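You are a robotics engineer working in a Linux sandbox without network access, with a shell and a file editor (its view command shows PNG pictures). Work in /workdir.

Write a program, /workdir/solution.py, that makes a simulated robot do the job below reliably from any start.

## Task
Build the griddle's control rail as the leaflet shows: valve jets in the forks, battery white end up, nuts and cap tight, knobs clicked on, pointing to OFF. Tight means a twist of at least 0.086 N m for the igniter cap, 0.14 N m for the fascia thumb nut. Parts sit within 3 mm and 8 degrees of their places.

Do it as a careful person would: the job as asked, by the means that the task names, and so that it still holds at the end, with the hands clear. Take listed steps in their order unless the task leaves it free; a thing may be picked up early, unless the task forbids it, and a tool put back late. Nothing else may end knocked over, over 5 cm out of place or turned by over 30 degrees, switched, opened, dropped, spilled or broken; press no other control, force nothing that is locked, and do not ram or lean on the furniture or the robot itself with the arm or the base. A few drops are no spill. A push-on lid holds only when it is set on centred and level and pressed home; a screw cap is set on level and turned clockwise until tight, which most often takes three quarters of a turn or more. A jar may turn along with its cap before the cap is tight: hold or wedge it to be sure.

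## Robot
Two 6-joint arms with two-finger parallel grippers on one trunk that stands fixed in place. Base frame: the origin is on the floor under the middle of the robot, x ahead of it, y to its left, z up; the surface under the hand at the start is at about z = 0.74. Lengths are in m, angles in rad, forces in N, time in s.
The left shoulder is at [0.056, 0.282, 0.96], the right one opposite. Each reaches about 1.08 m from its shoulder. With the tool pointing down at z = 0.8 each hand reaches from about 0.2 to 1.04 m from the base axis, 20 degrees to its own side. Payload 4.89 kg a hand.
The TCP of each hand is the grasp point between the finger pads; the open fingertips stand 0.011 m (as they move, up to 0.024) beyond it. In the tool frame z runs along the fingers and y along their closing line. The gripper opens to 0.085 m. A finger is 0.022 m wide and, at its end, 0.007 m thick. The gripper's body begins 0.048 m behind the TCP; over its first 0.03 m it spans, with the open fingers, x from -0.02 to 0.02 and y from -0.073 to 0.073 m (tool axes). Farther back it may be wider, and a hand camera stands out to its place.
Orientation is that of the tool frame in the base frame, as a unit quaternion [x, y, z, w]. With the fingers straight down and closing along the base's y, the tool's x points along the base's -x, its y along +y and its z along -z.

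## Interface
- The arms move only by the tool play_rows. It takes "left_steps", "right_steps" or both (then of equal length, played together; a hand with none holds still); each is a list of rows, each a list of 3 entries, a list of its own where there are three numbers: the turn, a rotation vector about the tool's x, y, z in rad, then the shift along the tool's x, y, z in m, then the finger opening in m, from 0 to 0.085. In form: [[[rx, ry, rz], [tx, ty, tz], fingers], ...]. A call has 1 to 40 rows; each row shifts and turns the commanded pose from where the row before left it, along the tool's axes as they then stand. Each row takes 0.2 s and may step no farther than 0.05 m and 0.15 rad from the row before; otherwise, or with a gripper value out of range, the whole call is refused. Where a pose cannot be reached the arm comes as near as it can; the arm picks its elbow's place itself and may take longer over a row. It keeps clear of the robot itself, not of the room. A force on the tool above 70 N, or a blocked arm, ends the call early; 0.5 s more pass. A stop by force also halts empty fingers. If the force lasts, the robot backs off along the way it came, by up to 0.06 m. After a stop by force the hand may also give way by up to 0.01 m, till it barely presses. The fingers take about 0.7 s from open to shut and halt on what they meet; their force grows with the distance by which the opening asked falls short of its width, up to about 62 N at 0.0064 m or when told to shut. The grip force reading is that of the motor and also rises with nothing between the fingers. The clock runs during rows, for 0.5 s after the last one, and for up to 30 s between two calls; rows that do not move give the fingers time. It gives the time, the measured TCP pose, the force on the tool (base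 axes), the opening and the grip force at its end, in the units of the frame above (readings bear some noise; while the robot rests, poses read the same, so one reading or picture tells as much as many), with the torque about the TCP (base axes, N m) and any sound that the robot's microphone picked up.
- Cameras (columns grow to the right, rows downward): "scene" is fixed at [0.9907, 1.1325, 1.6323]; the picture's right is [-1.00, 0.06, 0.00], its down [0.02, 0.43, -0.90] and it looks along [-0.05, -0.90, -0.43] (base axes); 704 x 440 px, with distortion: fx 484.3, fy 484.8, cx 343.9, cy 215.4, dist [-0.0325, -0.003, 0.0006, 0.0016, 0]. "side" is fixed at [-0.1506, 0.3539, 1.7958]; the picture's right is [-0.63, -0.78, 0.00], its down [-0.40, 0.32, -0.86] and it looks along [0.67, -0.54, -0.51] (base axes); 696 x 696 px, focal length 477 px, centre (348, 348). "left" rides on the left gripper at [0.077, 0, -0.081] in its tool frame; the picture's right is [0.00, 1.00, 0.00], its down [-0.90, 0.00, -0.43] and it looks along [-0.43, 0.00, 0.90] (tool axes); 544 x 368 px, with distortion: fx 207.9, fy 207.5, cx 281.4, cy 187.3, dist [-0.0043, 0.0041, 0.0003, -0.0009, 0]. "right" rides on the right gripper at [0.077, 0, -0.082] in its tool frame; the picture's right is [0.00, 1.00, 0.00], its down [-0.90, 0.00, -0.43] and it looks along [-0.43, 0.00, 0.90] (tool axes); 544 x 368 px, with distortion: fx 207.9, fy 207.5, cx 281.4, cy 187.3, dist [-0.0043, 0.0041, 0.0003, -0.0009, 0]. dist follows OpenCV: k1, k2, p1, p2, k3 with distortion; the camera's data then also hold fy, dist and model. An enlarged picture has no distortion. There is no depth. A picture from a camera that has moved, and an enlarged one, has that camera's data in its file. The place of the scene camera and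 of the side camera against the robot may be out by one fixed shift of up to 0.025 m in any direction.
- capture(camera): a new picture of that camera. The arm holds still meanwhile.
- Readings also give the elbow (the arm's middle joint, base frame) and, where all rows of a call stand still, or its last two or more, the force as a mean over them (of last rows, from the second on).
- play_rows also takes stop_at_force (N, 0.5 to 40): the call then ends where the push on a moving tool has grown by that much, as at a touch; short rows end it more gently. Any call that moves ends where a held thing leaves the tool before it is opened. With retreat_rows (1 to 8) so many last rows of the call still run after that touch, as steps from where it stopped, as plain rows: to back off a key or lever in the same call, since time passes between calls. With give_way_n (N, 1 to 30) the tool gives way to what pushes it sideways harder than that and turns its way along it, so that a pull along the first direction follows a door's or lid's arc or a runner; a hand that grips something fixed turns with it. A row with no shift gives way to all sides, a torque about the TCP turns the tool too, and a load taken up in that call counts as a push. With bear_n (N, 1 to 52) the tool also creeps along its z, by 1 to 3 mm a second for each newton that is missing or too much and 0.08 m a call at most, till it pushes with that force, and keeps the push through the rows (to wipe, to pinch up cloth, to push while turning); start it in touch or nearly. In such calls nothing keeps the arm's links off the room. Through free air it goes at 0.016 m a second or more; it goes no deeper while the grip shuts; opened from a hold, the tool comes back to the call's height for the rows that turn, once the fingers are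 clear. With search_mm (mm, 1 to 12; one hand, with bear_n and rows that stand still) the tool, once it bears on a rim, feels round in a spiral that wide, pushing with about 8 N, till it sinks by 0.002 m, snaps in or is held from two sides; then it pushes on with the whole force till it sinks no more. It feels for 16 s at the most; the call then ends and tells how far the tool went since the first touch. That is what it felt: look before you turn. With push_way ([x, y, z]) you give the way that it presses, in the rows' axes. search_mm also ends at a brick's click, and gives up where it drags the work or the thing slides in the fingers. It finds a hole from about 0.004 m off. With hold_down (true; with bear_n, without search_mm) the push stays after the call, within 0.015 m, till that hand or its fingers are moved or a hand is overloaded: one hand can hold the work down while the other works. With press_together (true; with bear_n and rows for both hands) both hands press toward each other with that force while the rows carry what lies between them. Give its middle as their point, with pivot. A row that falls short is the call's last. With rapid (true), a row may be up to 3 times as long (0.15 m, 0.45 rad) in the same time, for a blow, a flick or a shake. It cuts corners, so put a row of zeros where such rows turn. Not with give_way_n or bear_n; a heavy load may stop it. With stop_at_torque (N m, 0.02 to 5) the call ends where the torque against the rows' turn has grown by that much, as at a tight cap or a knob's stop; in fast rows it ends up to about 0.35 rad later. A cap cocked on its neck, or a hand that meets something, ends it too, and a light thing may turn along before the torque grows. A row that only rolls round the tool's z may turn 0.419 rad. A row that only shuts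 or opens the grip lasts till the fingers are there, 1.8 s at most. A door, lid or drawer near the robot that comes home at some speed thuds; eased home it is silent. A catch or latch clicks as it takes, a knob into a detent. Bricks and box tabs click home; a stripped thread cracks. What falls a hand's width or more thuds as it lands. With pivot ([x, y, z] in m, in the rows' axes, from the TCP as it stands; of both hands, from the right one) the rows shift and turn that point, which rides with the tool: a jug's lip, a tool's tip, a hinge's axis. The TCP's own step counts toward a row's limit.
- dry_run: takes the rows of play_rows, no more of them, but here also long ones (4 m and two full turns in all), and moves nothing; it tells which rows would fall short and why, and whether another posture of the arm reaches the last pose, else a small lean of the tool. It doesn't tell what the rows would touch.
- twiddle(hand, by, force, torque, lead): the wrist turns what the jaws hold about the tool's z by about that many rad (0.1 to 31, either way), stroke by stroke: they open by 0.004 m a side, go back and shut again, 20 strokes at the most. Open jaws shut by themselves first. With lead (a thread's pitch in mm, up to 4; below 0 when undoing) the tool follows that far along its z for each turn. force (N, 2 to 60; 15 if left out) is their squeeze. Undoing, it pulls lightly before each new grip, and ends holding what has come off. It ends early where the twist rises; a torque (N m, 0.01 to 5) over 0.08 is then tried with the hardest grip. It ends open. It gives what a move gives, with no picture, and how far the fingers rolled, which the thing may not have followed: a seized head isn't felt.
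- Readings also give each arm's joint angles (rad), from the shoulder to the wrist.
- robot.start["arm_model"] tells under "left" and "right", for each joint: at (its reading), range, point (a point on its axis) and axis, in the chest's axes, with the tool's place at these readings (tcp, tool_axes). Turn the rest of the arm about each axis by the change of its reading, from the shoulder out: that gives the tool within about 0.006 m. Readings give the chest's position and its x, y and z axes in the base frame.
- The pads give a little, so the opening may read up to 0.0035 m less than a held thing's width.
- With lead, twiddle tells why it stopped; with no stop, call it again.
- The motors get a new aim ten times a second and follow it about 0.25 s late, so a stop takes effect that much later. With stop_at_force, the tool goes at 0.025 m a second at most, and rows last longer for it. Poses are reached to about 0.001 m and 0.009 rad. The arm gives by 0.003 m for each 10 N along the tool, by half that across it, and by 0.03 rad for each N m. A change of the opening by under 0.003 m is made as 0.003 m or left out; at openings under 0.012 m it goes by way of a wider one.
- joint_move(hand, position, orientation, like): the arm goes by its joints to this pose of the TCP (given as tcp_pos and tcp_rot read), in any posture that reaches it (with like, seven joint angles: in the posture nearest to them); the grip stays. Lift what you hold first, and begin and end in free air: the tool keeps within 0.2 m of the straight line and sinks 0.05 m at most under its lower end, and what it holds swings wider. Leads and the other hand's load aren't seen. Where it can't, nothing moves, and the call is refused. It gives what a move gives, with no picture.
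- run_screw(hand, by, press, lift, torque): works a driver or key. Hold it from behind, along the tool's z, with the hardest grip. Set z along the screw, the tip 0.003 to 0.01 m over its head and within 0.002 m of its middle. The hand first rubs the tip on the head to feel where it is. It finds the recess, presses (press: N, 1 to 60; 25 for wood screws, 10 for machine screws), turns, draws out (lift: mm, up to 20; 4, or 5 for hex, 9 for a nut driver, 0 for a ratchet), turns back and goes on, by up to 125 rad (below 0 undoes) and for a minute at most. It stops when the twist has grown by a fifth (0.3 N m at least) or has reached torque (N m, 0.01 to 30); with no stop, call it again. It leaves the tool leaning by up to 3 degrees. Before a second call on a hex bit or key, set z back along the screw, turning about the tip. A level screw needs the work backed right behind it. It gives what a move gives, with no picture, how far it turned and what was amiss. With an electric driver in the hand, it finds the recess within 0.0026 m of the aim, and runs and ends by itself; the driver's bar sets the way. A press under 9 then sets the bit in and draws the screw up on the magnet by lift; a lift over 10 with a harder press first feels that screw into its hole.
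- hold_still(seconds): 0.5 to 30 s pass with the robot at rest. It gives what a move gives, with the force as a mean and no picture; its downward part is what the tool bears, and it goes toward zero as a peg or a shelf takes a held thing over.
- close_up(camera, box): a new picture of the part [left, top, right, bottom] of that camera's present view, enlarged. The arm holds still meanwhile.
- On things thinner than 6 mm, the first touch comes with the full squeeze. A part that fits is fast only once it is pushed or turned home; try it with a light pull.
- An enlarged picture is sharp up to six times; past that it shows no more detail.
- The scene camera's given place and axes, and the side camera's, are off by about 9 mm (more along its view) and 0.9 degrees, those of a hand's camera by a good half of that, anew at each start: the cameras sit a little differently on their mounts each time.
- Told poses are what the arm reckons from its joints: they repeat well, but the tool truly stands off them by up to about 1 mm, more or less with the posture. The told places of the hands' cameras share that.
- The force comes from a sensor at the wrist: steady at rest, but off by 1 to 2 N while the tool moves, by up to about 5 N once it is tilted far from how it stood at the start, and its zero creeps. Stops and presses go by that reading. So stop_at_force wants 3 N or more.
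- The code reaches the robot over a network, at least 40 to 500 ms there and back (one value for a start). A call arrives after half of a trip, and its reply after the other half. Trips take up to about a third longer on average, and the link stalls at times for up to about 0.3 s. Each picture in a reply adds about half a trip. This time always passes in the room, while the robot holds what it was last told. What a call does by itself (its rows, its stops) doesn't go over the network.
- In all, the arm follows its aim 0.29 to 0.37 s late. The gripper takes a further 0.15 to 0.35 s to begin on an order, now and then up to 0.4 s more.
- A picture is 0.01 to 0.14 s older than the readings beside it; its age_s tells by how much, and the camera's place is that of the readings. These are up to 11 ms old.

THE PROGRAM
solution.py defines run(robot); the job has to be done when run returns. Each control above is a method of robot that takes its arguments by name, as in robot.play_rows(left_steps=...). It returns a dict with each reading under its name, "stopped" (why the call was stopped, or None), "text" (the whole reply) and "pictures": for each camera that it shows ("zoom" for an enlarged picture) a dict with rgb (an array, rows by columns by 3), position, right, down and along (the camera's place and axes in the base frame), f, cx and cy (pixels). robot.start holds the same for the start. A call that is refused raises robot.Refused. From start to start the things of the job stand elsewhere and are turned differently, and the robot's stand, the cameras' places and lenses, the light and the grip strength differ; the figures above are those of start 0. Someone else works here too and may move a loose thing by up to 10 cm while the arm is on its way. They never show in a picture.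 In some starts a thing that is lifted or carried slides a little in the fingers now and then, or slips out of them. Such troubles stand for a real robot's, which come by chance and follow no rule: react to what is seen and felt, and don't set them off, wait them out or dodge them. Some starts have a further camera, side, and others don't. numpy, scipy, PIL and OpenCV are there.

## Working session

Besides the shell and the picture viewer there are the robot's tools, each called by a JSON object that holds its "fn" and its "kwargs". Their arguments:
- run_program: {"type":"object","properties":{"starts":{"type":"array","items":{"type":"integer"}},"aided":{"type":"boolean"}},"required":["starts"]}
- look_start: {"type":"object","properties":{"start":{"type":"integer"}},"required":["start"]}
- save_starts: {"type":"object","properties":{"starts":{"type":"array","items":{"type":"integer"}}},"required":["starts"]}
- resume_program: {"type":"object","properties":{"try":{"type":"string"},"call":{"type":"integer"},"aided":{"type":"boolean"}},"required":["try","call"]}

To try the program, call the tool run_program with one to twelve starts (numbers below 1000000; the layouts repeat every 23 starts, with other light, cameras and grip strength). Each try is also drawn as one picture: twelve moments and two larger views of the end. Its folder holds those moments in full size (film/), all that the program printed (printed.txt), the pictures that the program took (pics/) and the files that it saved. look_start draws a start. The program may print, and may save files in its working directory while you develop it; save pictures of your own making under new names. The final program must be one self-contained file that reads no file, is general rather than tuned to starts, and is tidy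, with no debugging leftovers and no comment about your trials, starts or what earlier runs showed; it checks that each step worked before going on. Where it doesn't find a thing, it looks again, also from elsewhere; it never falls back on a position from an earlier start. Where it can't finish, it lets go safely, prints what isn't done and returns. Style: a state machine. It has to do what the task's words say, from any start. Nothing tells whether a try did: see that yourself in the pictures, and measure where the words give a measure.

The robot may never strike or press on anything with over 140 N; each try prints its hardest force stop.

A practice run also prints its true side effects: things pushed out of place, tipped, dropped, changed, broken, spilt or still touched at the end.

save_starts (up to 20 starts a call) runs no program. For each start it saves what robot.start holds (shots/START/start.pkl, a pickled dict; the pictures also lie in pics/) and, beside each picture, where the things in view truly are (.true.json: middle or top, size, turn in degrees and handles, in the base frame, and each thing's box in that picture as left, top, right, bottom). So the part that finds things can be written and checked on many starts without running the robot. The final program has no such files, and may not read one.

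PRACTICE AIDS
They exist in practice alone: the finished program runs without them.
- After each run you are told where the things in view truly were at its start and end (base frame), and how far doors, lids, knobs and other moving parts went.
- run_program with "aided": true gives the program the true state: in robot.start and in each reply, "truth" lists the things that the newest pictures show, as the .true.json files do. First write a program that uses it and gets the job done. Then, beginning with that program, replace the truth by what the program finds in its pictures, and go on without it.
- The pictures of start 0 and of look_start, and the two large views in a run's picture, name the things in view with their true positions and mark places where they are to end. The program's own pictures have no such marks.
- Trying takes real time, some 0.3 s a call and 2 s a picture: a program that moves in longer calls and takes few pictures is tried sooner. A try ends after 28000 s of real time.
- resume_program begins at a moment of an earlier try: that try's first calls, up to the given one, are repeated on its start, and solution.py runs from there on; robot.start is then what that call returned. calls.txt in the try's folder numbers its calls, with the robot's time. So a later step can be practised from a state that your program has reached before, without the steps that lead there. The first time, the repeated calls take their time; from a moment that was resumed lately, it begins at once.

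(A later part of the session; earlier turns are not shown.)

```bash
cd /workdir/dev; cat src/40_fit.py src/45_rail.py src/48_bench.py
```

```text
# --------------------------------------------------------------------------
# Fitting shapes to the edges in pictures
# --------------------------------------------------------------------------

FAINT_EDGE = 0.012


@dataclass
class Edges:
    """A shape's edge samples in one view, and where the picture's edges lie across them."""
    view: View
    points: np.ndarray
    pixels: np.ndarray
    normals: np.ndarray
    scale: np.ndarray
    outline: np.ndarray
    offsets: np.ndarray = None
    strengths: np.ndarray = None

    @classmethod
    def of(cls, shape, frame, view, others=()):
        index, outline = shape.seen_edges(carry(inverse(frame), view.eye))
        points = carry(frame, shape.edge_points[index])
        pixels, depth = view.project(points)
        runs = view.project(points + MM * shape.tangents[index] @ frame[:3, :3].T)[0] - pixels
        lengths = np.linalg.norm(runs, axis=1)
        scale = view.focal / depth
        kept = view.shows(points, others=others) & (lengths > 0.3 * MM * scale)
        normals = runs[kept, ::-1] * [1, -1] / lengths[kept, None]
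        return cls(view, points[kept], pixels[kept], normals, scale[kept], outline[kept])

    def seek(self, reach, shift=(0, 0)):
        """Finds the likeliest edge within reach of each sample."""
        self.offsets, self.strengths = np.zeros((2, len(self.points)))
        if not len(self.points):
            return self
        span = max(reach * self.scale.mean(), 1.5)
        step = max(0.7, span / 10)
        steps = step * np.arange(-int(span / step) - 3, int(span / step) + 4)
        across = (self.pixels + shift)[:, None] + steps[:, None] * self.normals[:, None]
        along = (self.normals[:, ::-1] * [1, -1])[:, None] * max(1.0, 0.3 * MM * self.scale.mean())
        profile = sum(View.sample(self.view.tones, across + side * along) for side in (-1, 0, 1)) / 3
        slope = np.linalg.norm(profile[:, 2:] - profile[:, :-2], axis=2) / (2 * min(step, 1.2) * np.sqrt(3))
        before, here, after = slope[:, :-2], slope[:, 1:-1], slope[:, 2:]
        worth = np.where((here >= before) & (here > after) & (here > FAINT_EDGE),
                         np.sqrt(here) * np.exp(-(steps[2:-2] / span) ** 2), 0)
        rows, best = np.arange(len(worth)), worth.argmax(axis=1)
        before, here, after = before[rows, best], here[rows, best], after[rows, best]
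        fine = 0.5 * (before - after) / np.minimum(before - 2 * here + after, -1e-9)
        self.offsets = steps[2:-2][best] + step * np.clip(fine, -0.5, 0.5) + self.normals @ shift
        self.strengths = np.where(worth[rows, best] > 0, here / (here + 3 * FAINT_EDGE), 0)
        return self

    def weights(self, spread):
        """Robust weights, given how far off a true edge may still be."""
        sigma = np.hypot(0.5, spread * self.scale)
        return self.strengths / (sigma ** 2 * (1 + (self.offsets / sigma) ** 2) ** 2)

    def rates(self, frame):
        """How the offsets follow a turn and a shift of the shape, about and along a frame's axes."""
        camera = self.view.frame
        slope = (self.pixels - self.view.middle) / self.view.focal
        pull = np.column_stack([self.normals, -np.sum(self.normals * slope, axis=1)]) * self.scale[:, None]
        pull = pull @ camera[:3, :3].T @ frame[:3, :3]
        return np.hstack([np.cross(carry(inverse(frame), self.points), pull), pull])

    def support(self):
        """For each sample, how well an edge bears it out, from 0 to 1."""
        sigma = np.hypot(0.9, 0.3 * MM * self.scale)
        return np.minimum(1, 1.6 * self.strengths) * np.exp(-0.5 * (self.offsets / sigma) ** 2)


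def edges_of(bodies, views, others):
    return [Edges.of(*body, view, [*others, *bodies[:index], *bodies[index + 1:]])
            for index, body in enumerate(bodies) for view in views]


def moved(bodies, motion):
    return [(shape, motion @ frame) for shape, frame in bodies]


def twisted(twist):
    return pose(turn(twist[:3]), twist[3:])


def slack(tilt, yaw, across, height):
    """How far a pose may be from its guess: radians about, and metres along, the axes of its frame."""
    return np.array([tilt, tilt, yaw, across, across, height])


FREE = slack(0.5, 0.5, 0.02, 0.02)
EDGE_TRUST = 0.1


def robust_step(terms, so_far, spreads, reach):
    """The change of some unknowns that best closes the offsets of edges, each given with its rates.

    The unknowns, which have changed so far already, are held to their spreads.
    """
    total = np.zeros(len(spreads))
    for share in (1.0, 0.55, 0.3):
        matrix, vector = np.diag(spreads ** -2.0), -(so_far + total) / spreads ** 2
        for match, rates in terms:
            weighted = rates.T * EDGE_TRUST * match.weights(share * reach * MM)
            matrix, vector = matrix + weighted @ rates, vector + weighted @ match.offsets
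        change = np.linalg.solve(matrix, vector)
        total += change
        for match, rates in terms:
            match.offsets = match.offsets - rates @ change
    return total


def displacement(bodies, anchor, views, freedom, reaches, others=()):
    """The one motion, about an anchor, that brings the edges of shapes at their poses onto those of the views.

    Reaches are in millimetres.
    """
    twist, motion = np.zeros(6), np.eye(4)
    for reach in reaches:
        matches = [match.seek(reach * MM) for match in edges_of(moved(bodies, motion), views, others)]
        pivot = shifted(anchor, anchor[:3, :3] @ twist[3:])
        twist = twist + robust_step([(match, match.rates(pivot)) for match in matches], twist, freedom, reach)
        motion = anchor @ twisted(twist) @ inverse(anchor)
    return motion


def fit(shape, guess, views, freedom=FREE, reaches=(3, 2, 1.2, 0.8, 0.6), axes=None, others=()):
    """Moves a shape from the guess until its edges lie on those of the views."""
    anchor = pose(guess[:3, :3] if axes is None else axes, carry(guess, shape.centre))
    return displacement([(shape, guess)], anchor, views, freedom, reaches, others) @ guess


def joint_support(bodies, views, others=()):
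    """The share of the edges of shapes at their poses that the views bear out; outlines count double."""
    matches = [match.seek(0.7 * MM) for match in edges_of(bodies, views, others)]
    weights = np.concatenate([1.0 + match.outline for match in matches])
    return float(np.concatenate([match.support() for match in matches]) @ weights / max(weights.sum(), 30))


def edge_support(shape, frame, views, others=()):
    return joint_support([(shape, frame)], views, others)


# --------------------------------------------------------------------------
# Finding the board and the rail, and measuring the cameras against them
# --------------------------------------------------------------------------

class Grid:
    """A level grid over the bench, on which pictures are laid side by side."""

    def __init__(self, frame, x_span, y_span, pitch):
        self.pitch = pitch
        self.local = np.stack(np.meshgrid(np.arange(*x_span, pitch), np.arange(*y_span, pitch), [0.0],
                                          indexing="ij"), axis=-1)[:, :, 0]
        self.points = carry(frame, self.local)

    def lay(self, view, image):
        """An image of the view, of any size, as it falls on the grid, and the cells that it shows."""
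        pixels, _ = view.project(self.points)
        inside = np.all((pixels > 1) & (pixels < view.size - 2), axis=-1)
        hidden = View.sample(cv2.dilate(view.outlines(view.blockers), np.ones((9, 9), np.uint8)), pixels)
        return View.sample(image, (pixels + 0.5) * image.shape[1] / view.size[0] - 0.5), inside & (hidden == 0)

    def mosaic(self, views, images):
        laid = [self.lay(view, image.astype(np.float32)) for view, image in zip(views, images)]
        return sum(image * shown for image, shown in laid) / np.maximum(sum(shown for _, shown in laid), 1)

    def best_fit(self, image, pattern, reach, yaws):
        """The match and the pose at which a pattern, a function of its own x and y, fits an image on the grid best."""
        half = int(reach / self.pitch)
        x, y = np.mgrid[-half:half + 1, -half:half + 1] * self.pitch
        best = -np.inf, None
        for yaw in yaws:
            kernel = pattern(x * np.cos(yaw) + y * np.sin(yaw), y * np.cos(yaw) - x * np.sin(yaw)).astype(np.float32)
            match = cv2.filter2D(image.astype(np.float32), -1, kernel / np.abs(kernel).sum(),
                                 borderType=cv2.BORDER_CONSTANT)
            if match.max() > best[0]:
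                best = float(match.max()), pose(turn(Z, yaw), self.points.reshape(-1, 3)[match.argmax()])
        return best


def disc(radius):
    size = 2 * max(1, int(round(radius))) + 1
    return cv2.getStructuringElement(cv2.MORPH_ELLIPSE, (size, size))


def within(x, y, spans, margin=0.0):
    (x_low, x_high), (y_low, y_high) = np.array(spans) * MM
    return (x > x_low - margin) & (x < x_high + margin) & (y > y_low - margin) & (y < y_high + margin)


def off_sockets(x, y):
    return np.min([np.hypot(x, y - socket * MM) for socket in SOCKETS], axis=0)


def find_board(views, table):
    """The board's rough pose. It is a grey oblong on warmer wood."""
    grid = Grid(pose(None, (0, 0, table + BOARD_HEIGHT)), (0.4, 1.25), (-0.9, 0.9), 0.005)
    colours = {view: colours_of(view.rgb) for view in views}
    coolest = {}
    for camera in {view.camera for view in views}:
        laid = [grid.lay(view, colours[view]) for view in views if view.camera is camera]
        lit = np.concatenate([image[shown & (image[..., 2] > -0.4)] for image, shown in laid])
        coolest[camera] = np.percentile(lit[:, 0] - lit[:, 1], 10)
    grey = [np.clip(1.5 - (colours[view] @ [1, -1, 0] - coolest[view.camera]) / 0.16, -1, 1) for view in views]
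    match, frame = grid.best_fit(
        grid.mosaic(views, grey),
        lambda x, y: 2.0 * within(x, y, BOARD_SPAN) - within(x, y, BOARD_SPAN, 0.04) - within(x, y, BOARD_SPAN, -0.04),
        0.52, np.radians(np.arange(-30, 31, 2)))
    if match < 0.4:
        raise Setback("the board was not found")
    return frame


def balance(camera, views, board):
    """Sets a camera's gains so that the board looks neutral."""
    grid = Grid(board, *np.array(BOARD_SPAN) * 0.9 * MM, 0.005)
    laid = [grid.lay(view, view.rgb) for view in views if view.camera is camera]
    camera.gains = BOARD_GREY / np.median(np.concatenate([rgb[shown] for rgb, shown in laid]), axis=0)


def find_bar(views, board):
    """The bare rail's rough pose, by its long dark bar with the four brass sockets."""
    top, spans = 45 * MM, ((-16, 16), (-210, 210))
    grid = Grid(shifted(board, top * Z), (-0.2, 0.22), (-0.45, 0.45), 0.003)
    colours = [colours_of(view.balanced()) for view in views]
    dark = grid.mosaic(views, [np.clip(-image[..., 2] / 0.3, 0, 1) for image in colours])
    warm = grid.mosaic(views, [np.clip(image @ [1, -1, 0] / 0.4 - 0.2, 0, 1) for image in colours])
    brass = cv2.morphologyEx(warm, cv2.MORPH_TOPHAT, disc(6))

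    def pattern(x, y):
        bar, around = within(x, y, spans) - 2.5 * (off_sockets(x, y) < 0.012), within(x, y, spans, 0.015)
        return bar - around * bar.sum() / around.sum()

    match, frame = grid.best_fit(dark - 2 * brass, pattern, 0.24, np.radians(np.arange(-50, 51, 1)))
    trace("bar", match, tw(np.eye(4), frame))  #dev
    if match < 0.12:
        raise Setback("the rail was not found")
    return shifted(frame, -top * Z)


MOUNT_SLACK = slack(0.012, 0.012, 0.005, 0.008)
RAIL_SLACK = slack(0.001, 0.03, 0.02, 0.01)
LEVEL_MOTIONS = [2, 3, 4]


def calibrate(board, rail, views, reaches):
    """Refines the poses of the board and the rail and the mounts of the views' cameras together.

    The unknowns are a twist of the rail with the board, a level one of the board alone, and one for each camera.
    """
    cameras = list(dict.fromkeys(view.camera for view in views))
    spreads = np.concatenate([RAIL_SLACK, RAIL_SLACK[LEVEL_MOTIONS]] + [MOUNT_SLACK] * len(cameras))
    for reach in reaches:
        terms = []
        for view, (shape, frame) in itertools.product(views, ((RAIL, rail), (MAT, board))):
            match = Edges.of(shape, frame, view, [(RAIL, rail)] * (shape is MAT)).seek(reach * MM)
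            rates = [match.rates(rail), match.rates(board)[:, LEVEL_MOTIONS] * (shape is MAT)]
            rates += [-match.rates(view.frame) * (camera is view.camera) for camera in cameras]
            terms.append((match, np.hstack(rates)))
        so_far = np.concatenate([turn_between(np.eye(4), rail) * [1, 1, 0], np.zeros(6)] + [
            np.r_[turn_between(np.eye(4), camera.correction), camera.correction[:3, 3]] for camera in cameras])
        change = robust_step(terms, so_far, spreads, reach)
        board = rail @ twisted(change[:6]) @ inverse(rail) @ board @ twisted(np.r_[0, 0, change[6:9], 0])
        rail = rail @ twisted(change[:6])
        for camera, twist in zip(cameras, change[9:].reshape(-1, 6)):
            camera.correction = camera.correction @ twisted(twist)
    return board, rail


def measure_camera(board, rail, views):
    """Calibrates one camera. Only the views of a leaning tool tell its depth along the tool from the rail's height."""
    camera = views[0].camera
    leaning = [view for view in views if view.tool[2, 2] > -0.99]
    board, rail = calibrate(board, rail, [view for view in views if view not in leaning], (12, 9, 6, 4, 3, 2, 1.3, 1))
    level = camera.correction

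    def sink(depth):
        camera.correction = shifted(level, depth * camera.mount[2, :3])
        return shifted(board, -depth * Z), shifted(rail, -depth * Z)

    depth = max(np.arange(-24, 25) * MM, key=lambda depth: edge_support(RAIL, sink(depth)[1], leaning))
    return calibrate(*sink(depth), views, (2, 1.5, 1, 0.8, 0.6, 0.6))


# --------------------------------------------------------------------------
# The bench: what is known to be where
# --------------------------------------------------------------------------

class Bench:
    """The table, the board with the rail, and the parts found so far."""

    def __init__(self, board, rail, views):
        self.board, self.rail = board, rail
        self.loose, self.fitted = [], []
        self.shunned = []  # tool poses at which a grip has failed
        self.table_span = self._table_span(views)

    def _table_span(self, views):
        grid = Grid(shifted(self.board, -BOARD_HEIGHT * Z), (-0.4, 0.21), (-0.9, 0.9), 0.004)
        x, y = grid.local[..., 0], grid.local[..., 1]
        top = within(x, y, BOARD_SPAN, 0.012)
        for view in views:
            colours, shown = grid.lay(view, colours_of(view.balanced()))
            alike = likeness(colours)
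            top |= shown & (alike[MATERIALS.index("wood")] > alike[MATERIALS.index("other")] + 2.5)
        rows = ndimage.binary_closing(top[:, np.abs(y[0]) < 0.4].mean(axis=1) > 0.5, iterations=2)
        columns = ndimage.binary_closing(top[np.abs(x[:, 0]) < 0.14].mean(axis=0) > 0.4, iterations=2)
        spans = []
        for inside, places in ((rows, x[:, 0]), (columns, y[0])):
            runs, _ = ndimage.label(inside)
            run = places[runs == runs[np.abs(places).argmin()]]
            spans.append((run.min() / MM, run.max() / MM))
        return spans

    @property
    def level(self):
        return self.board[2, 3]

    def local(self, points):
        return carry(inverse(self.board), points)

    def over(self, spans, points, margin):
        local = self.local(points)
        return within(local[..., 0], local[..., 1], spans, margin)

    def on_board(self, points, margin=0.0):
        return self.over(BOARD_SPAN, points, margin)

    def on_table(self, points, margin=0.0):
        return self.over(self.table_span, points, margin)

    def ground(self, points, margin=0.0):
        return self.level - BOARD_HEIGHT * ~self.on_board(points, margin)

    def clearance(self, shape, frame):
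        """How far a shape floats above the table or the board."""
        points = carry(frame, np.vstack([shape.corners, shape.edge_points]))
        return float(np.min(points[:, 2] - self.ground(points, -MM)))

    def shuns(self, tool):
        return any(gap(tool, failed) < 6 * MM and np.abs(np.diag(failed[:3, :3].T @ tool[:3, :3])).min() > 0.9
                   for failed in self.shunned)

    def bodies(self, without=()):
        """Everything that stands on the table or the board, as shapes with their poses."""
        return ([(RAIL, self.rail), (STANDS, self.board)]
                + [part.body for part in self.loose + self.fitted if part not in without])

    def assembly(self):
        return [(RAIL, self.rail)] + [part.body for part in self.fitted]

    def move_assembly(self, motion):
        """Takes note that the rail, which only stands on the board, has slid with all that is on it."""
        rail = flattened(motion @ self.rail, self.level)
        for part in self.fitted:
            part.frame = rail @ inverse(self.rail) @ part.frame
        self.rail = rail

    def missing(self, kind):
        return len(kind.places) - sum(part.kind is kind for part in self.loose + self.fitted)

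    def open_seats(self, kind):
        seats = [self.rail @ pose(None, (0, y * MM, z * MM)) for y, z in kind.places]
        return [seat for seat in seats if not any(part.kind is kind and gap(part.frame, seat) < 0.02
                                                  for part in self.fitted)]
```

```bash
cd /workdir/dev; cat src/50_search.py
```

```text
# --------------------------------------------------------------------------
# Finding loose parts
# --------------------------------------------------------------------------

PART_MATERIALS = ("brass", "black", "red", "brown", "green", "white", "steel", "sage")
GOOD_SCORE, FAIR_SCORE = 0.6, 0.45


@dataclass
class Seed:
    """A patch of a picture that nothing known explains."""
    point: np.ndarray
    kinds: list
    promise: float


class Chart:
    """A view on a coarse grid: the evidence for each material, and for edges in each direction."""

    PITCH, DIRECTIONS, BORDER = 1.4 * MM, 6, 70

    def __init__(self, view, bench, bodies):
        self.view, self.bench = view, bench
        distance = np.linalg.norm(view.on_level((view.size - 1) / 2, bench.level + 0.015) - view.eye)
        self.zoom = min(1.0, distance / (view.focal * self.PITCH))
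        self.size = np.round(view.size * self.zoom).astype(int)
        colours = colours_of(cv2.resize(view.balanced(), self.size, interpolation=cv2.INTER_AREA))
        self.alike = likeness(colours)
        pixels = (np.dstack(np.meshgrid(*map(np.arange, self.size))) + 0.5) / self.zoom - 0.5
        places = view.on_level(pixels, bench.level)
        self.off_table = ~bench.on_table(view.on_level(pixels, bench.level - BOARD_HEIGHT), -2 * MM)
        on_plate = bench.over(NAME_PLATE, places, 4 * MM)
        grounds = (("mat", bench.on_board(places, 6 * MM)), ("wood", ~bench.on_board(places, -5 * MM)), ("white", on_plate))
        self.ground = np.max([np.where(there, self.alike[MATERIALS.index(name)], -3) for name, there in grounds], axis=0)
        lightness, plain = colours[..., 2], bench.on_board(places, -4 * MM) & ~on_plate
        self.sharp = (np.hypot(*np.gradient(lightness)) > 0.04) & plain
        bends = [4 * ndimage.gaussian_filter(lightness, 2, order) for order in ((2, 0), (0, 2), (1, 1))]
        self.pitted = ((bends[0] + bends[1]) / 2 - np.hypot((bends[0] - bends[1]) / 2, bends[2]) > 0.05) & plain
        self.hidden = cv2.dilate(view.outlines(view.blockers, self.zoom), disc(2)) > 0
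        self.explain(bodies)

    def explain(self, bodies):
        """Takes the given shapes as known."""
        self.known = (cv2.dilate(self.view.outlines(bodies, self.zoom), disc(2.4)) > 0) | self.off_table
        best = self.alike[[MATERIALS.index(name) for name in PART_MATERIALS]].max(axis=0)
        evidence = np.clip(np.minimum(self.alike - self.ground, self.alike - best + 2.5) / 2, -1, 1)
        self.evidence = (np.where(self.known, np.minimum(evidence, 0.2), evidence) * ~self.hidden).astype(np.float32)
        unknown = ~self.known & ~self.hidden
        rough = cv2.morphologyEx((self.sharp & unknown).astype(np.uint8), cv2.MORPH_CLOSE, disc(3)) > 0
        pits = cv2.dilate((self.pitted & unknown).astype(np.uint8), disc(6)) > 0
        self.odd = ((best > self.ground + 1.5) | rough | pits) & unknown
        self.__dict__.pop("layers", None)

    def seeds(self):
        """The middles of the patches that nothing known explains, each with the kinds of part that it may be."""
        odd = cv2.morphologyEx(self.odd.astype(np.uint8), cv2.MORPH_OPEN, disc(1)) > 0

        def density(mask):
            return cv2.GaussianBlur((mask & odd).astype(np.float32), (0, 0), 4.5)

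        def share_of(names):
            return density(np.any([self.evidence[MATERIALS.index(name)] > 0.6 for name in names], axis=0))

        def peaks(image, least):
            return np.argwhere((image > least) & (image == cv2.dilate(image, disc(9))))

        shares = {kind: share_of(kind.telltales) for kind in KINDS.values() if kind.telltales}
        coloured, seeds = share_of(("brass", "black", "red", "brown", "green")), []
        for cell in np.vstack([peaks(coloured, 0.1), peaks(density(odd) - coloured + 2 * density(self.pitted), 0.15)]):
            pixel = (cell[::-1] + 0.5) / self.zoom - 0.5
            ranks = {kind: float(share[tuple(cell)]) for kind, share in shares.items()}
            if coloured[tuple(cell)] < 0.25 and self.bench.missing(KINDS["nut"]):
                ranks[KINDS["nut"]] += 2.5 * self.nut_match(self.view.on_level(pixel, self.bench.level + 0.003))
            kinds = sorted((kind for kind in ranks if ranks[kind] > 0.08), key=ranks.get, reverse=True)
            if kinds:
                ground = self.bench.ground(self.view.on_level(pixel, self.bench.level + 0.012))
                seeds.append(Seed(self.view.on_level(pixel, ground + 0.012), kinds, min(ranks[kinds[0]], 1)))
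        return seeds

    def nut_match(self, centre):
        """A nut is as grey as the board, so only its edges give it away."""
        rotations = [np.eye(3)] + [swing(Z, axis) for axis in sphere_points(40)]
        return max(self.match(NUT, pose(rotation, centre - rotation @ NUT.centre), 6).max() for rotation in rotations) - 0.06

    def layers(self):
        tones = cv2.resize(self.view.tones, 2 * self.size, interpolation=cv2.INTER_AREA)
        across, down = (cv2.Sobel(tones, cv2.CV_32F, *order, scale=0.125) for order in ((1, 0), (0, 1)))
        doubled = np.mean((across + 1j * down) ** 2, axis=2)
        slope = np.sqrt(np.abs(doubled))
        strength = slope ** 2 / (slope ** 2 + 0.045 ** 2)
        edges = []
        for direction in np.arange(self.DIRECTIONS) * np.pi / self.DIRECTIONS:
            layer = strength * np.maximum(0, np.cos(np.angle(doubled) - 2 * direction)) ** 2
            layer = cv2.GaussianBlur(cv2.resize(layer.astype(np.float32), self.size, interpolation=cv2.INTER_AREA),
                                     (0, 0), 0.7)
            edges.append((layer - 0.7 * cv2.blur(layer, (13, 13))) * np.where(self.known, 0.4, 1) * ~self.hidden)
        layers = np.concatenate([edges, self.evidence]).astype(np.float32)
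        return np.pad(layers, ((0, 0), (self.BORDER,) * 2, (self.BORDER,) * 2))

    def match(self, shape, frame, half):
        """How well a shape at a pose matches, for each shift of it in the chart by up to half."""
        edges, faces = shape.aspect(carry(inverse(frame), self.view.eye))
        points = np.vstack([shape.edge_points[edges], shape.face_points[faces],
                            shape.edge_points[edges] + MM * shape.tangents[edges]])
        pixels = (self.view.project(carry(frame, points))[0] + 0.5) * self.zoom - 0.5
        count = len(edges) + len(faces)
        runs = pixels[count:] - pixels[:len(edges)]
        directions = np.round(np.arctan2(-runs[:, 0], runs[:, 1]) / np.pi * self.DIRECTIONS) % self.DIRECTIONS
        layers = np.concatenate([directions.astype(int), self.DIRECTIONS + shape.face_materials[faces]])
        windows = np.lib.stride_tricks.sliding_window_view(self.layers, (2 * half + 1,) * 2, axis=(1, 2))
        corners = np.clip(np.round(pixels[:count]).astype(int) + self.BORDER - half, 0,
                          np.array(windows.shape[2:0:-1]) - 1)
        patches = windows[layers, corners[:, 1], corners[:, 0]]
        return patches[:len(edges)].mean(axis=0) + 0.3 * patches[len(edges):].mean(axis=0)

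    def colour_support(self, shape, frame):
        """How well the colours bear a shape out, less what looks like more of it just outside its outline."""
        faces = shape.seen_faces(carry(inverse(frame), self.view.eye))
        pixels = (self.view.project(carry(frame, shape.face_points[faces]))[0] + 0.5) * self.zoom
        columns, rows = np.clip(pixels.astype(int), 0, self.size - 1).T
        materials = shape.face_materials[faces]
        inside = np.minimum(self.evidence[materials, rows, columns] + 0.4, 1).mean()
        outline = self.view.outlines([(shape, frame)], self.zoom)
        ring = cv2.dilate(outline, disc(3)) > cv2.dilate(outline, disc(1))
        spill = np.any(self.evidence[np.unique(materials)][:, ring] > 0.6, axis=0).mean() if ring.any() else 1.0
        return float(inside - 1.5 * spill)


def orientations(kind, upright):
    """The orientations to try: standing only, or all the others."""
    step = np.radians(10 if upright else 18)
    spins = [turn(Z, angle) for angle in np.arange(0, kind.period - 0.01, step)] or [np.eye(3)]
    if upright:
        return spins
    axes = np.vstack([sphere_points(150 if kind.period else 400), circle_points(24), -Z])
    return [swing(Z, axis) @ spin for axis in axes for spin in spins]


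def likely_poses(shape, rotations, charts, point, span, lows, most):
    """The best few poses of a shape near a point, with its lowest corner at one of the given levels."""
    across = np.arange(-span, span + MM, 1.5 * MM)
    heights = np.arange(min(lows), max(lows) + shape.radius + 2 * MM, 2 * MM)
    centres = np.stack(np.meshgrid(heights, point[0] + across, point[1] + across, indexing="ij"), -1)[..., [1, 2, 0]]
    middle = np.array([point[0], point[1], np.mean(lows) + 0.6 * shape.radius])
    lookups = []
    for chart in charts:
        shifts = np.round((chart.view.project(centres)[0] - chart.view.project(middle)[0]) * chart.zoom).astype(int)
        half = min(np.abs(shifts).max(), 40)
        columns, rows = np.moveaxis(np.clip(shifts + half, 0, 2 * half), -1, 0)
        lookups.append((chart, half, rows * (2 * half + 1) + columns))
    found = []
    for rotation in rotations:
        rise = -np.min((shape.corners - shape.centre) @ rotation[2])
        floors = np.unique(np.round((np.array(lows) + rise - heights[0]) / (2 * MM)).astype(int))
        frame = pose(rotation, middle - rotation @ shape.centre)
        total = sum(chart.match(shape, frame, half).ravel()[index[floors]] for chart, half, index in lookups)
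        found.append((total.max(), shifted(frame, centres[floors].reshape(-1, 3)[total.argmax()] - middle)))
    chosen = []
    for _, frame in sorted(found, key=lambda entry: -entry[0]):
        if all(np.trace(frame[:3, :3].T @ other[:3, :3]) < 2.85 for other in chosen):
            chosen.append(frame)
            if len(chosen) == most:
                break
    return chosen


def respun(shape, frame, views, others=()):
    """Only a knob's pointer and the corners of the barrel's foot show their spin, so it is searched for in steps."""
    for span, step in {KNOB: ((30, 3), (2, 0.5)), BARREL: ((45, 3), (2, 0.5))}.get(shape, ()):
        frame = max((frame @ pose(turn(Z, angle)) for angle in np.radians(np.arange(-span, span + 0.1, step))),
                    key=lambda frame: edge_support(shape, frame, views, others))
    return frame


def verdict(part, charts, bench, others):
    """A score for a part at its pose: about 0.7 for a true one."""
    shape, frame = part.body
    views = [chart.view for chart in charts]
    edges = edge_support(shape, frame, views, others)
    if shape is FASCIA and any(edge_support(shape, shifted(frame, along * frame[:3, 1]), views, others) > edges
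                               for along in (DIAL_PITCH, -DIAL_PITCH)):
        return 0.0
    if any(np.linalg.norm(carry(place, other.centre) - part.centre) < 0.01 for other, place in others if other is shape):
        return 0.0
    colours = np.mean([chart.colour_support(shape, frame) for chart in charts])
    points = carry(frame, shape.face_points[::5])
    play = min([bench.clearance(shape, frame)]
               + [np.percentile(other.depths(carry(inverse(place), points)), 3) for other, place in others
                  if np.linalg.norm(carry(place, other.centre) - part.centre) < other.radius + shape.radius])
    return edges + 0.3 * (min(colours, 0.6) - 0.6) - 40 * max(-play - 0.002, 0) - 5 * max(play - 0.003, 0)


def settled(kind, guess, charts, bench, others, reaches=(4, 3, 2, 1.3, 0.8, 0.6)):
    """The part fitted to the charts' views. One that nearly stands on a level is set down flat."""
    shape, views = kind.shape, [chart.view for chart in charts]
    part = Part(kind, fit(shape, guess, views, FREE, reaches, others=others))
    part.score = verdict(part, charts, bench, others)
    if abs(part.frame[2, 2]) > np.cos(0.14):
        frame = pose(swing(part.frame[:3, 2], Z * np.sign(part.frame[2, 2])) @ part.frame[:3, :3])
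        frame = shifted(frame, part.centre - carry(frame, shape.centre))
        frame = shifted(frame, -bench.clearance(shape, frame) * Z)
        flat = Part(kind, fit(shape, frame, views, slack(1e-4, 0.3, 0.01, 0.0007), (1.5, 1, 0.6), np.eye(3), others))
        flat.score = verdict(flat, charts, bench, others) + 0.02
        if flat.score > part.score - 0.03:
            return flat
    return part


def identify(kinds, point, charts, bench, others, least_score, span=0.024):
    """The part that best explains the charts near a point, or None."""
    around = point + (span + 0.02) * np.vstack([circle_points(8), np.zeros(3)])
    grounds = bench.ground(around)
    near = [(shape, frame) for shape, frame in others
            if shape.depths(carry(inverse(frame), point[None]))[0] < span + 0.05]
    best = None
    for upright in (True, False):
        lows = np.unique(grounds) if upright else np.arange(grounds.min(), grounds.max() + MM, 4 * MM)
        for kind in kinds:
            for guess in likely_poses(kind.shape, orientations(kind, upright), charts, point, span, lows,
                                      3 if upright else 10):
                part = settled(kind, guess, charts, bench, near)
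                if best is None or part.score > best.score:
                    best = part
        if best is not None and best.score > GOOD_SCORE:
            break
    if best is None:
        return None
    best.frame = respun(*best.body, [chart.view for chart in charts], near)
    return best if verdict(best, charts, bench, near) > least_score - 0.02 else None


def right_way_round(frame, views):
    """The fascia's pose or its reverse, whichever has the red HI marks toward +y and IGNITE toward -x."""
    patch = np.array([(x, y, 0) for x in np.arange(-3, 3.1, 0.5) for y in np.arange(-3, 3.1, 0.5)])
    marks = [(patch + (0, y + 20.5, 10.8), patch + (0, y - 20.5, 10.8), 0) for y in SOCKETS]
    marks.append((patch * (0.7, 3.5, 1) + (-21, 0, 10.8), patch * (0.7, 3.5, 1) + (21, 0, 10.8), 1))
    lead = 0.0
    for view in views:
        colours = colours_of(view.balanced())
        for *places, channel in marks:
            places = [carry(frame, place * MM) for place in places]
            if all(view.shows(place).all() for place in places):
                here, opposite = (View.sample(colours, view.project(place)[0])[:, channel].mean() for place in places)
                lead += here - opposite
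    return frame if lead > 0 else frame @ pose(turn(Z, np.pi))


def rested(frame, bench):
    """The fascia's pose with all four of its corners on the ground, if they nearly are."""
    corners = carry(frame, FASCIA.corners[np.abs(FASCIA.corners[:, 2]) < MM])
    feet = np.column_stack([corners[:, :2], bench.ground(corners, -2 * MM)])
    if np.abs(feet - corners).max() > 5 * MM:
        return frame
    rotation = Rotation.align_vectors(feet - feet.mean(axis=0), corners - corners.mean(axis=0))[0].as_matrix()
    return pose(rotation, feet.mean(axis=0)) @ pose(None, -corners.mean(axis=0)) @ frame


def find_fascia(views, bench, heights, others):
    """The fascia, with its face at about one of those heights over the board, or None.

    It is found by its long green face with the four pale dials.
    """
    def pattern(x, y):
        spans = (-29, 29), (-215, 215)
        return 1.5 * (within(x, y, spans) & (off_sockets(x, y) > 0.028)) - 0.5 * within(x, y, spans, 0.016)

    sage, green, found = MATERIALS.index("sage"), [], []
    for view in views:
        alike = likeness(colours_of(cv2.pyrDown(view.balanced())))
        green.append(np.clip(alike[sage] - np.delete(alike, sage, 0).max(axis=0) + 0.5, 0, 1))
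    for height in heights:
        grid = Grid(shifted(bench.board, height * Z), (-0.3, 0.32), (-0.8, 0.75), 0.004)
        found.append(grid.best_fit(grid.mosaic(views, green), pattern, 0.24, np.radians(np.arange(-90, 90, 1.5))))
    trace("fascia matches", [round(match, 2) for match, _ in found])  #dev
    fits = [fit(FASCIA, shifted(frame, (drop - FASCIA_TOP) * Z) @ pose(turn(Y, roll)), views,
                slack(0.1, 0.05, 0.01, 0.004), (8, 6, 4, 3, 2, 1.5, 1), others=others)
            for match, frame in found if match > 0.15
            for drop, roll in ((0.005, 0), (-0.007, 0), (0, 0.2), (0, -0.2))]
    best = max((Part(KINDS["fascia"], frame, edge_support(FASCIA, frame, views, others)) for frame in fits),
               key=lambda part: part.score, default=None)
    if best is None or best.score < 0.35:
        return None
    best.frame = rested(right_way_round(best.frame, views), bench)
    return best


def still_there(part, charts, bench):
    """Whether the charts that show a part's place still show the part."""
    shape, frame = part.body
    others = bench.bodies(without=[part])
    points = carry(frame, shape.face_points[::7])
    charts = [chart for chart in charts if chart.view.shows(points, others=others).mean() > 0.3]
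    if not charts:
        return True
    views = [chart.view for chart in charts]
    found = Part(part.kind, fit(shape, frame, views, slack(0.01, 0.03, 0.002, 0.001), (2, 1.5, 1), np.eye(3), others))
    trace("still there", describe(part), verdict(found, charts, bench, others))  #dev
    return verdict(found, charts, bench, others) > FAIR_SCORE


def track_assembly(bench, views, point, freedom, reaches, others=()):
    """Follows the rail, with what is on it, to where the views show it. Returns its motion."""
    motion = displacement(bench.assembly(), pose(None, point), views, freedom, reaches, others)
    support = joint_support(moved(bench.assembly(), motion), views, others)
    trace("track", round(support, 2), tw(pose(None, point), motion @ pose(None, point)))  #dev
    if support < 0.48:
        raise Setback("the rail is not where it was")
    bench.move_assembly(motion)
    return motion


def find_assembly(bench, views):
    """Finds the rail in views of the whole bench, wherever it may have got to."""
    freedom, reaches = slack(1e-4, 0.03, 0.01, 0.001), (9, 6, 4, 3, 2, 1.3, 1)
    try:
        track_assembly(bench, views, bench.rail[:3, 3], freedom, reaches)
    except Setback:
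        cover = next((part for part in bench.fitted if part.kind.name == "fascia"), None)
        if cover is None:
            bench.move_assembly(find_bar(views, bench.board) @ inverse(bench.rail))
        elif found := find_fascia(views, bench, [cover.frame[2, 3] + FASCIA_TOP - bench.level], []):
            bench.move_assembly(found.frame @ inverse(cover.frame))
        track_assembly(bench, views, bench.rail[:3, 3], freedom, reaches)
```

```bash
cd /workdir/dev; cat src/55_grips.py src/60_arm.py
```

```text
# --------------------------------------------------------------------------
# Grips, and the room they need
# --------------------------------------------------------------------------

PAD_HALF_WIDTH, PAD_LENGTH, PALM_DEPTH = 11 * MM, 38 * MM, 66 * MM
STANDOFF, LEAST_BEARING = 65 * MM, 4.5 * MM
KNUCKLE = Shape(Solid(0.068 * sphere_points(40), "other", False), spacing=20)


@dataclass(frozen=True, eq=False)
class Grip:
    """The tool's pose in a part's frame, the width held, and the length over which the pads bear."""
    tool: np.ndarray
    width: float
    bearing: float

    def spun(self, angle):
        return Grip(pose(turn(Z, angle)) @ self.tool, self.width, self.bearing)


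def grip_at(shape, rotation, tips):
    """The grip with the tool so turned and the fingertips on both sides of a point, or None if it would not hold."""
    x, y, z = ((shape.face_points - tips) @ rotation).T
    between = (np.abs(x) < PAD_HALF_WIDTH + MM) & (z < MM)
    if not between.any() or z.min() < -PALM_DEPTH:
        return None
    edges = y[between].min(), y[between].max()
    on_pad = (np.abs(x) < PAD_HALF_WIDTH - 1.5 * MM) & (z < -1.5 * MM) & (z > -PAD_LENGTH)
    facing = shape.face_normals @ rotation[:, 1]
    contacts = [np.column_stack([x, z])[on_pad & (np.abs(y - edge) < 0.35 * MM) & (side * facing > 0.96)]
                for side, edge in zip((-1, 1), edges)]
    if min(map(len, contacts)) < 3 or np.linalg.norm(contacts[0].mean(axis=0) - contacts[1].mean(axis=0)) > 3 * MM:
        return None
    width = edges[1] - edges[0]
    origin = tips + rotation @ [0, np.mean(edges), -fingertip(width)]
    return Grip(pose(rotation, origin), width, min(np.linalg.norm(np.ptp(c, axis=0)) for c in contacts))


def grip_on(shape, azimuth, tilt, height, bite, aside=0.0):
    """The grip across a part's axis whose fingertips reach by bite past the axis at that height, or None."""
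    rotation = turn(Z, azimuth) @ TOOL_DOWN @ turn(Y, tilt)
    return grip_at(shape, rotation, height * Z + rotation @ [-aside, 0, bite])


def spins(kind):
    """The turns about its axis under which a part stays the same."""
    return np.arange(0, 2 * np.pi - 0.01, kind.period or np.pi / 12)


@functools.cache
def fitting_grips(kind):
    """The grips from above with which a part can be put in its place."""
    grips = [grip_on(kind.shape, azimuth, lean, height * MM + PAD_HALF_WIDTH * abs(np.sin(lean)), 0)
             for height, azimuth, lean in itertools.product(kind.fingertips, kind.azimuths, kind.leans)]
    return [grip.spun(angle) for grip in grips for angle in spins(kind)]


@functools.cache
def all_grips(kind):
    """Grips from every side, for turning a part over or bringing it nearer, and their poses as one array."""
    top = kind.shape.corners[:, 2].max()
    grips = []
    for azimuth in np.arange(0, kind.period - 0.01, np.pi / 12) if kind.period else [0.0]:
        for tilt in np.radians(np.arange(-180, 180, 15)):
            for height, bite, aside in itertools.product((0.3, 0.5, 0.7), (0.5, 3.5, 7, 12), (-5.5, 0, 5.5)):
                grip = grip_on(kind.shape, azimuth, tilt, height * top, bite * MM, aside * MM)
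                if grip and grip.bearing > LEAST_BEARING:
                    grips.append(grip)
    grips = fitting_grips(kind) + [grip.spun(angle) for grip in grips for angle in spins(kind)]
    return grips, np.array([grip.tool for grip in grips])


def makeshift_grips(part):
    """Grips on any two opposite faces of a part as it lies, the most upright first."""
    shape, down = part.kind.shape, -part.frame[2, :3]
    walls = np.flatnonzero(np.abs(shape.face_normals @ down) < 0.5)
    for lean, index in itertools.product(np.radians((0, 15, -15, 30, -30, 45, -45)), walls[::len(walls) // 400 + 1]):
        across = shape.face_normals[index]
        along = turn(across, lean) @ unit(down - across * (down @ across))
        grip = grip_at(shape, np.column_stack([np.cross(across, along), across, along]),
                       shape.face_points[index] + 2.5 * MM * along)
        if grip and grip.bearing > LEAST_BEARING:
            yield grip


class Room:
    """The free space over the bench. The leaflet leans back from just behind the board."""

    LEAFLET_FOOT, LEAFLET_SLOPE, LEAFLET_HEIGHT = 0.205, 0.45, 0.27

    def __init__(self, bench, without=()):
        self.bench = bench
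        self.points = np.vstack([carry(frame, np.vstack([shape.face_points, shape.edge_points]))
                                 for shape, frame in bench.bodies(without)])
        self.points = self.points[np.argsort(self.points[:, 2])]

    def above_ground(self, points):
        """The least distance of points from the table, the board and the leaflet."""
        local = self.bench.local(points)
        leaflet = np.maximum.reduce([self.LEAFLET_FOOT + self.LEAFLET_SLOPE * (local[:, 2] + BOARD_HEIGHT) - local[:, 0],
                                     local[:, 2] - self.LEAFLET_HEIGHT, np.abs(local[:, 1]) - 0.32])
        return float(min(np.min(points[:, 2] - self.bench.ground(points, 3.5 * MM)), leaflet.min()))

    def off_things(self, shape, frame, enough):
        """The distance of a shape from the things on the bench, up to what is enough."""
        corners = carry(frame, shape.corners)
        near = self.points[np.searchsorted(self.points[:, 2], corners[:, 2].min() - enough):]
        near = near[(near[:, 1] > corners[:, 1].min() - enough) & (near[:, 1] < corners[:, 1].max() + enough)]
        local = carry(inverse(frame), near)
        local = local[np.all((local > shape.corners.min(axis=0) - enough) & (local < shape.corners.max(axis=0) + enough),
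                             axis=1)]
        return float(shape.depths(local).min(initial=enough))

    def spares_wrist(self, arm, tool):
        return all(self.above_ground(knuckle[None]) > KNUCKLE.radius
                   and self.off_things(KNUCKLE, pose(None, knuckle), MM) >= MM
                   for knuckle in arm.kinematics.knuckles(tool))

    def clears(self, shape, frame, margin):
        return self.above_ground(carry(frame, shape.corners)) > margin and self.off_things(shape, frame, margin) >= margin

    def holds(self, shape, frame):
        """Whether a part can be set down at a pose."""
        return self.bench.clearance(shape, frame) > -MM and self.off_things(shape, frame, 0.01) >= 0.01

    def admits(self, arm, tool, width, margin):
        """Whether the gripper can come to a pose, close there on something of that width, and lift it."""
        shut, opened = gripper_shape(width), gripper_shape(opening_for(width, margin))
        standoff = backed(tool, STANDOFF)
        way_in = [shifted(standoff, 0.06 * Z), shifted(standoff, 0.03 * Z), standoff, blend(standoff, tool, 0.5)]
        return (not self.bench.shuns(tool)
                and self.above_ground(carry(tool, shut.corners)) > 1.2 * MM
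                and self.above_ground(carry(tool, opened.corners[opened.corners[:, 2] < 0])) > 3 * MM + margin
                and arm.kinematics.reaches(tool, standoff, shifted(tool, 0.03 * Z))
                and self.spares_wrist(arm, tool) and self.off_things(opened, tool, margin) >= margin
                and all(self.clears(shut, shifted(tool, height * Z), MM) for height in (0, 0.03, 0.06))
                and all(self.clears(opened, frame, margin) for frame in way_in))

    def takes_shut(self, arm, tool, margin):
        """Whether the gripper, shut and empty, keeps clear of the things and off the ground at a pose."""
        shut = gripper_shape(0)
        return (arm.kinematics.reaches(tool) and self.above_ground(carry(tool, shut.corners)) > 0.5 * MM
                and self.above_ground(carry(tool, shut.corners[shut.corners[:, 2] < 0])) > margin
                and self.off_things(shut, tool, margin) >= margin and self.spares_wrist(arm, tool))

    def passes(self, arm, tool, margin):
        """Whether the hand, with what it holds, keeps clear of everything at a pose."""
        return (arm.kinematics.reaches(tool) and self.spares_wrist(arm, tool)
                and all(self.clears(*body, margin) for body in arm.bodies(tool)))

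    def spots(self):
        """Places on the table or the board, no farther off than the rail, and how far round each it is free and level."""
        bench = self.bench
        points = Grid(bench.board, (-0.2, 0.02), (-0.6, 0.52), 0.0125).points.reshape(-1, 3)
        points = points[bench.on_table(points, -0.055)]
        points[:, 2] = bench.ground(points)
        level = sum(4 * MM * (bench.on_board(points, -reach) == bench.on_board(points, reach))
                    for reach in np.arange(4, 61, 4) * MM)
        return points, np.minimum(level, cKDTree(self.points[::3, :2]).query(points[:, :2])[0])


def opening_for(width, margin):
    return min(width + 2 * (margin + 1.5 * MM), WIDE_OPEN)


def backed(tool, distance):
    return shifted(tool, -distance * tool[:3, 2])

# --------------------------------------------------------------------------
# Arms
# --------------------------------------------------------------------------

EMPTY_WIDTH = 3 * MM


class Arm:
    """One arm with its gripper and camera. It keeps track of the pose last commanded."""

    ROW_SHIFT, ROW_TURN, ROW_ROLL, MOST_ROWS = 0.048, 0.145, 0.4, 40

    def __init__(self, robot, hand):
        self.robot, self.hand = robot, hand
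        self.kinematics = Kinematics(robot.start, hand)
        self.reply = robot.start
        self.aim, self.doubt = self.tool, 1.0
        self.opening = min(self.reply[hand + "_opening"], WIDE_OPEN)
        self.camera = Camera(robot.start["pictures"][hand], self.tool)
        self.side = 1 if hand == "left" else -1
        self.held = None  # a part, with its pose in the tool's frame
        self.heard = ""

    @property
    def tool(self):
        return pose(Rotation.from_quat(self.reply[self.hand + "_tcp_rot"]).as_matrix(),
                    self.reply[self.hand + "_tcp_pos"])

    @property
    def width(self):
        return self.reply[self.hand + "_opening"]

    @property
    def force(self):
        return np.array(self.reply[self.hand + "_ft_force"])

    @property
    def moment(self):
        return np.array(self.reply[self.hand + "_moment"])

    def bodies(self, tool):
        held = [(self.held.kind.shape, tool @ self.held.frame)] if self.held else []
        return [(gripper_shape(self.width if self.held else self.opening), tool)] + held

    def rows(self, path):
        """The rows that lead through poses, which are then taken as commanded."""
        rows = []
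        for target in path:
            shift = self.aim[:3, :3].T @ (target[:3, 3] - self.aim[:3, 3])
            rows.append([turn_between(self.aim, target).round(7).tolist(), shift.round(7).tolist(), float(self.opening)])
            self.aim = target
        return {self.hand + "_steps": rows}

    def resync(self, reply):
        """After a call that moved the commanded pose by itself, goes on from the measured one."""
        self.reply = reply
        self.aim, self.doubt = self.tool, 25.0

    def play(self, path, loaded=False, **options):
        """Runs through poses, one to a row. Returns why it was stopped, or None."""
        for first in range(0, len(path), self.MOST_ROWS):
            self.reply = self.robot.play_rows(**self.rows(path[first:first + self.MOST_ROWS]), **options)
            self.heard += self.reply["text"].partition("heard:")[2].partition("\n")[0]
            if self.held and (self.width < EMPTY_WIDTH or "left the tool" in (self.reply["stopped"] or "")):
                raise Setback(f"the {self.held.kind.name} slipped from the fingers")
            if self.reply["stopped"] or "bear_n" in options:
                self.resync(self.reply)
                return self.reply["stopped"]
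        if not loaded:
            gain = 1.0 if gap(self.aim, self.tool) > 3 * MM else self.doubt / (self.doubt + 1)
            self.aim = blend(self.aim, self.tool, gain)
            self.doubt = self.doubt * (1 - gain) + 0.02 if gain < 1 else 1.0
        return None

    def _rows_needed(self, start, end, step):
        spin = turn_between(start, end)
        only_roll = gap(start, end) < 1e-9 and np.hypot(spin[0], spin[1]) < 1e-9
        return max(gap(start, end) / step, np.linalg.norm(spin) / (self.ROW_ROLL if only_roll else self.ROW_TURN))

    def line(self, start, end, step=ROW_SHIFT):
        count = max(1, int(np.ceil(self._rows_needed(start, end, step))))
        return [blend(start, end, (i + 1) / count) for i in range(count)]

    def _resample(self, corners):
        """Evenly spaced rows along a dense chain of poses."""
        costs = np.cumsum([0] + [max(gap(a, b) / self.ROW_SHIFT, np.linalg.norm(turn_between(a, b)) / self.ROW_TURN)
                                 for a, b in zip(corners, corners[1:])])
        marks = np.linspace(0, costs[-1], max(1, int(np.ceil(costs[-1]))) + 1)[1:]
        places = np.interp(marks, costs + 1e-9 * np.arange(len(costs)), np.arange(len(costs)))
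        return [blend(corners[min(int(p), len(corners) - 2)], corners[min(int(p), len(corners) - 2) + 1],
                      p - min(int(p), len(corners) - 2)) for p in places[:-1]] + [corners[-1]]

    def sweep(self, start, end):
        """Rows from one pose to another that stay within reach and within the wrist's range."""
        kinematics = self.kinematics
        rolls = kinematics.roll(start), kinematics.roll(end)
        lean = Rotation.from_matrix(swing(start[:3, 2], end[:3, 2])).as_rotvec()
        count = int(max(gap(start, end) / 0.03, abs(rolls[1] - rolls[0]) / 0.15, np.linalg.norm(lean) / 0.15)) + 1
        between = [kinematics.rolled(start[:3, 3] + s * (end[:3, 3] - start[:3, 3]), turn(lean, s) @ start[:3, 2],
                                     rolls[0] + s * (rolls[1] - rolls[0])) for s in np.arange(1, count) / count]
        return self._resample([start] + between + [end])

    def raised(self, tool, level):
        if tool[2, 3] >= level:
            return tool
        position, _ = self.kinematics.drawn_in(np.array([tool[0, 3], tool[1, 3], level]), tool[:3, 2])
        return pose(tool[:3, :3], position)

    def follow(self, path):
        """Runs through poses in free air."""
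        target = path[-1]
        for _ in range(2):
            if self.play(path + [target]):
                raise Setback(f"the {self.hand} arm was stopped on its way: {self.reply['stopped']}")
            if gap(self.tool, target) < 3 * MM:
                return
            path = self.line(self.aim, target)
        raise Setback(f"the {self.hand} arm fell short of its aim")

    def go(self, target, step=ROW_SHIFT):
        self.follow(self.line(self.aim, target, step))

    def go_over(self, target, level):
        """Up to a level, across, and down to the target."""
        corners = [self.aim, self.raised(self.aim, level), self.raised(target, level), target]
        self.follow([row for start, end in zip(corners, corners[1:]) if start is not end
                     for row in self.sweep(start, end)])

    def touch(self, target, force, step=0.003):
        """Moves straight toward the target until it feels the force. True if it did."""
        return self.play(self.line(self.aim, target, step), stop_at_force=force) is not None

    def bear(self, force, rows=3, **options):
        """Pushes straight down with a steady force."""
        return self.play([self.aim] * rows, bear_n=force, push_way=(-self.aim[2, :3]).round(5).tolist(), **options)

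    def set_fingers(self, opening):
        self.opening = float(np.clip(opening, 0, WIDE_OPEN))
        self.play([self.aim], loaded=True)

    def twiddle(self, **options):
        """Turns what is between the fingers, stroke by stroke. Returns why it was stopped, or None."""
        self.resync(self.robot.twiddle(hand=self.hand, **options))
        self.opening = min(self.width, WIDE_OPEN)
        return self.reply["stopped"]

    def look(self, *clouds, box=None):
        """An enlarged picture that holds clouds of points, or of a box in the camera's view."""
        if box is None:
            box = self.camera.box_round(self.tool, np.vstack(clouds))
        picture = self.robot.close_up(camera=self.hand, box=box)["pictures"]["zoom"]
        return View(picture, self.camera, self.width)
```

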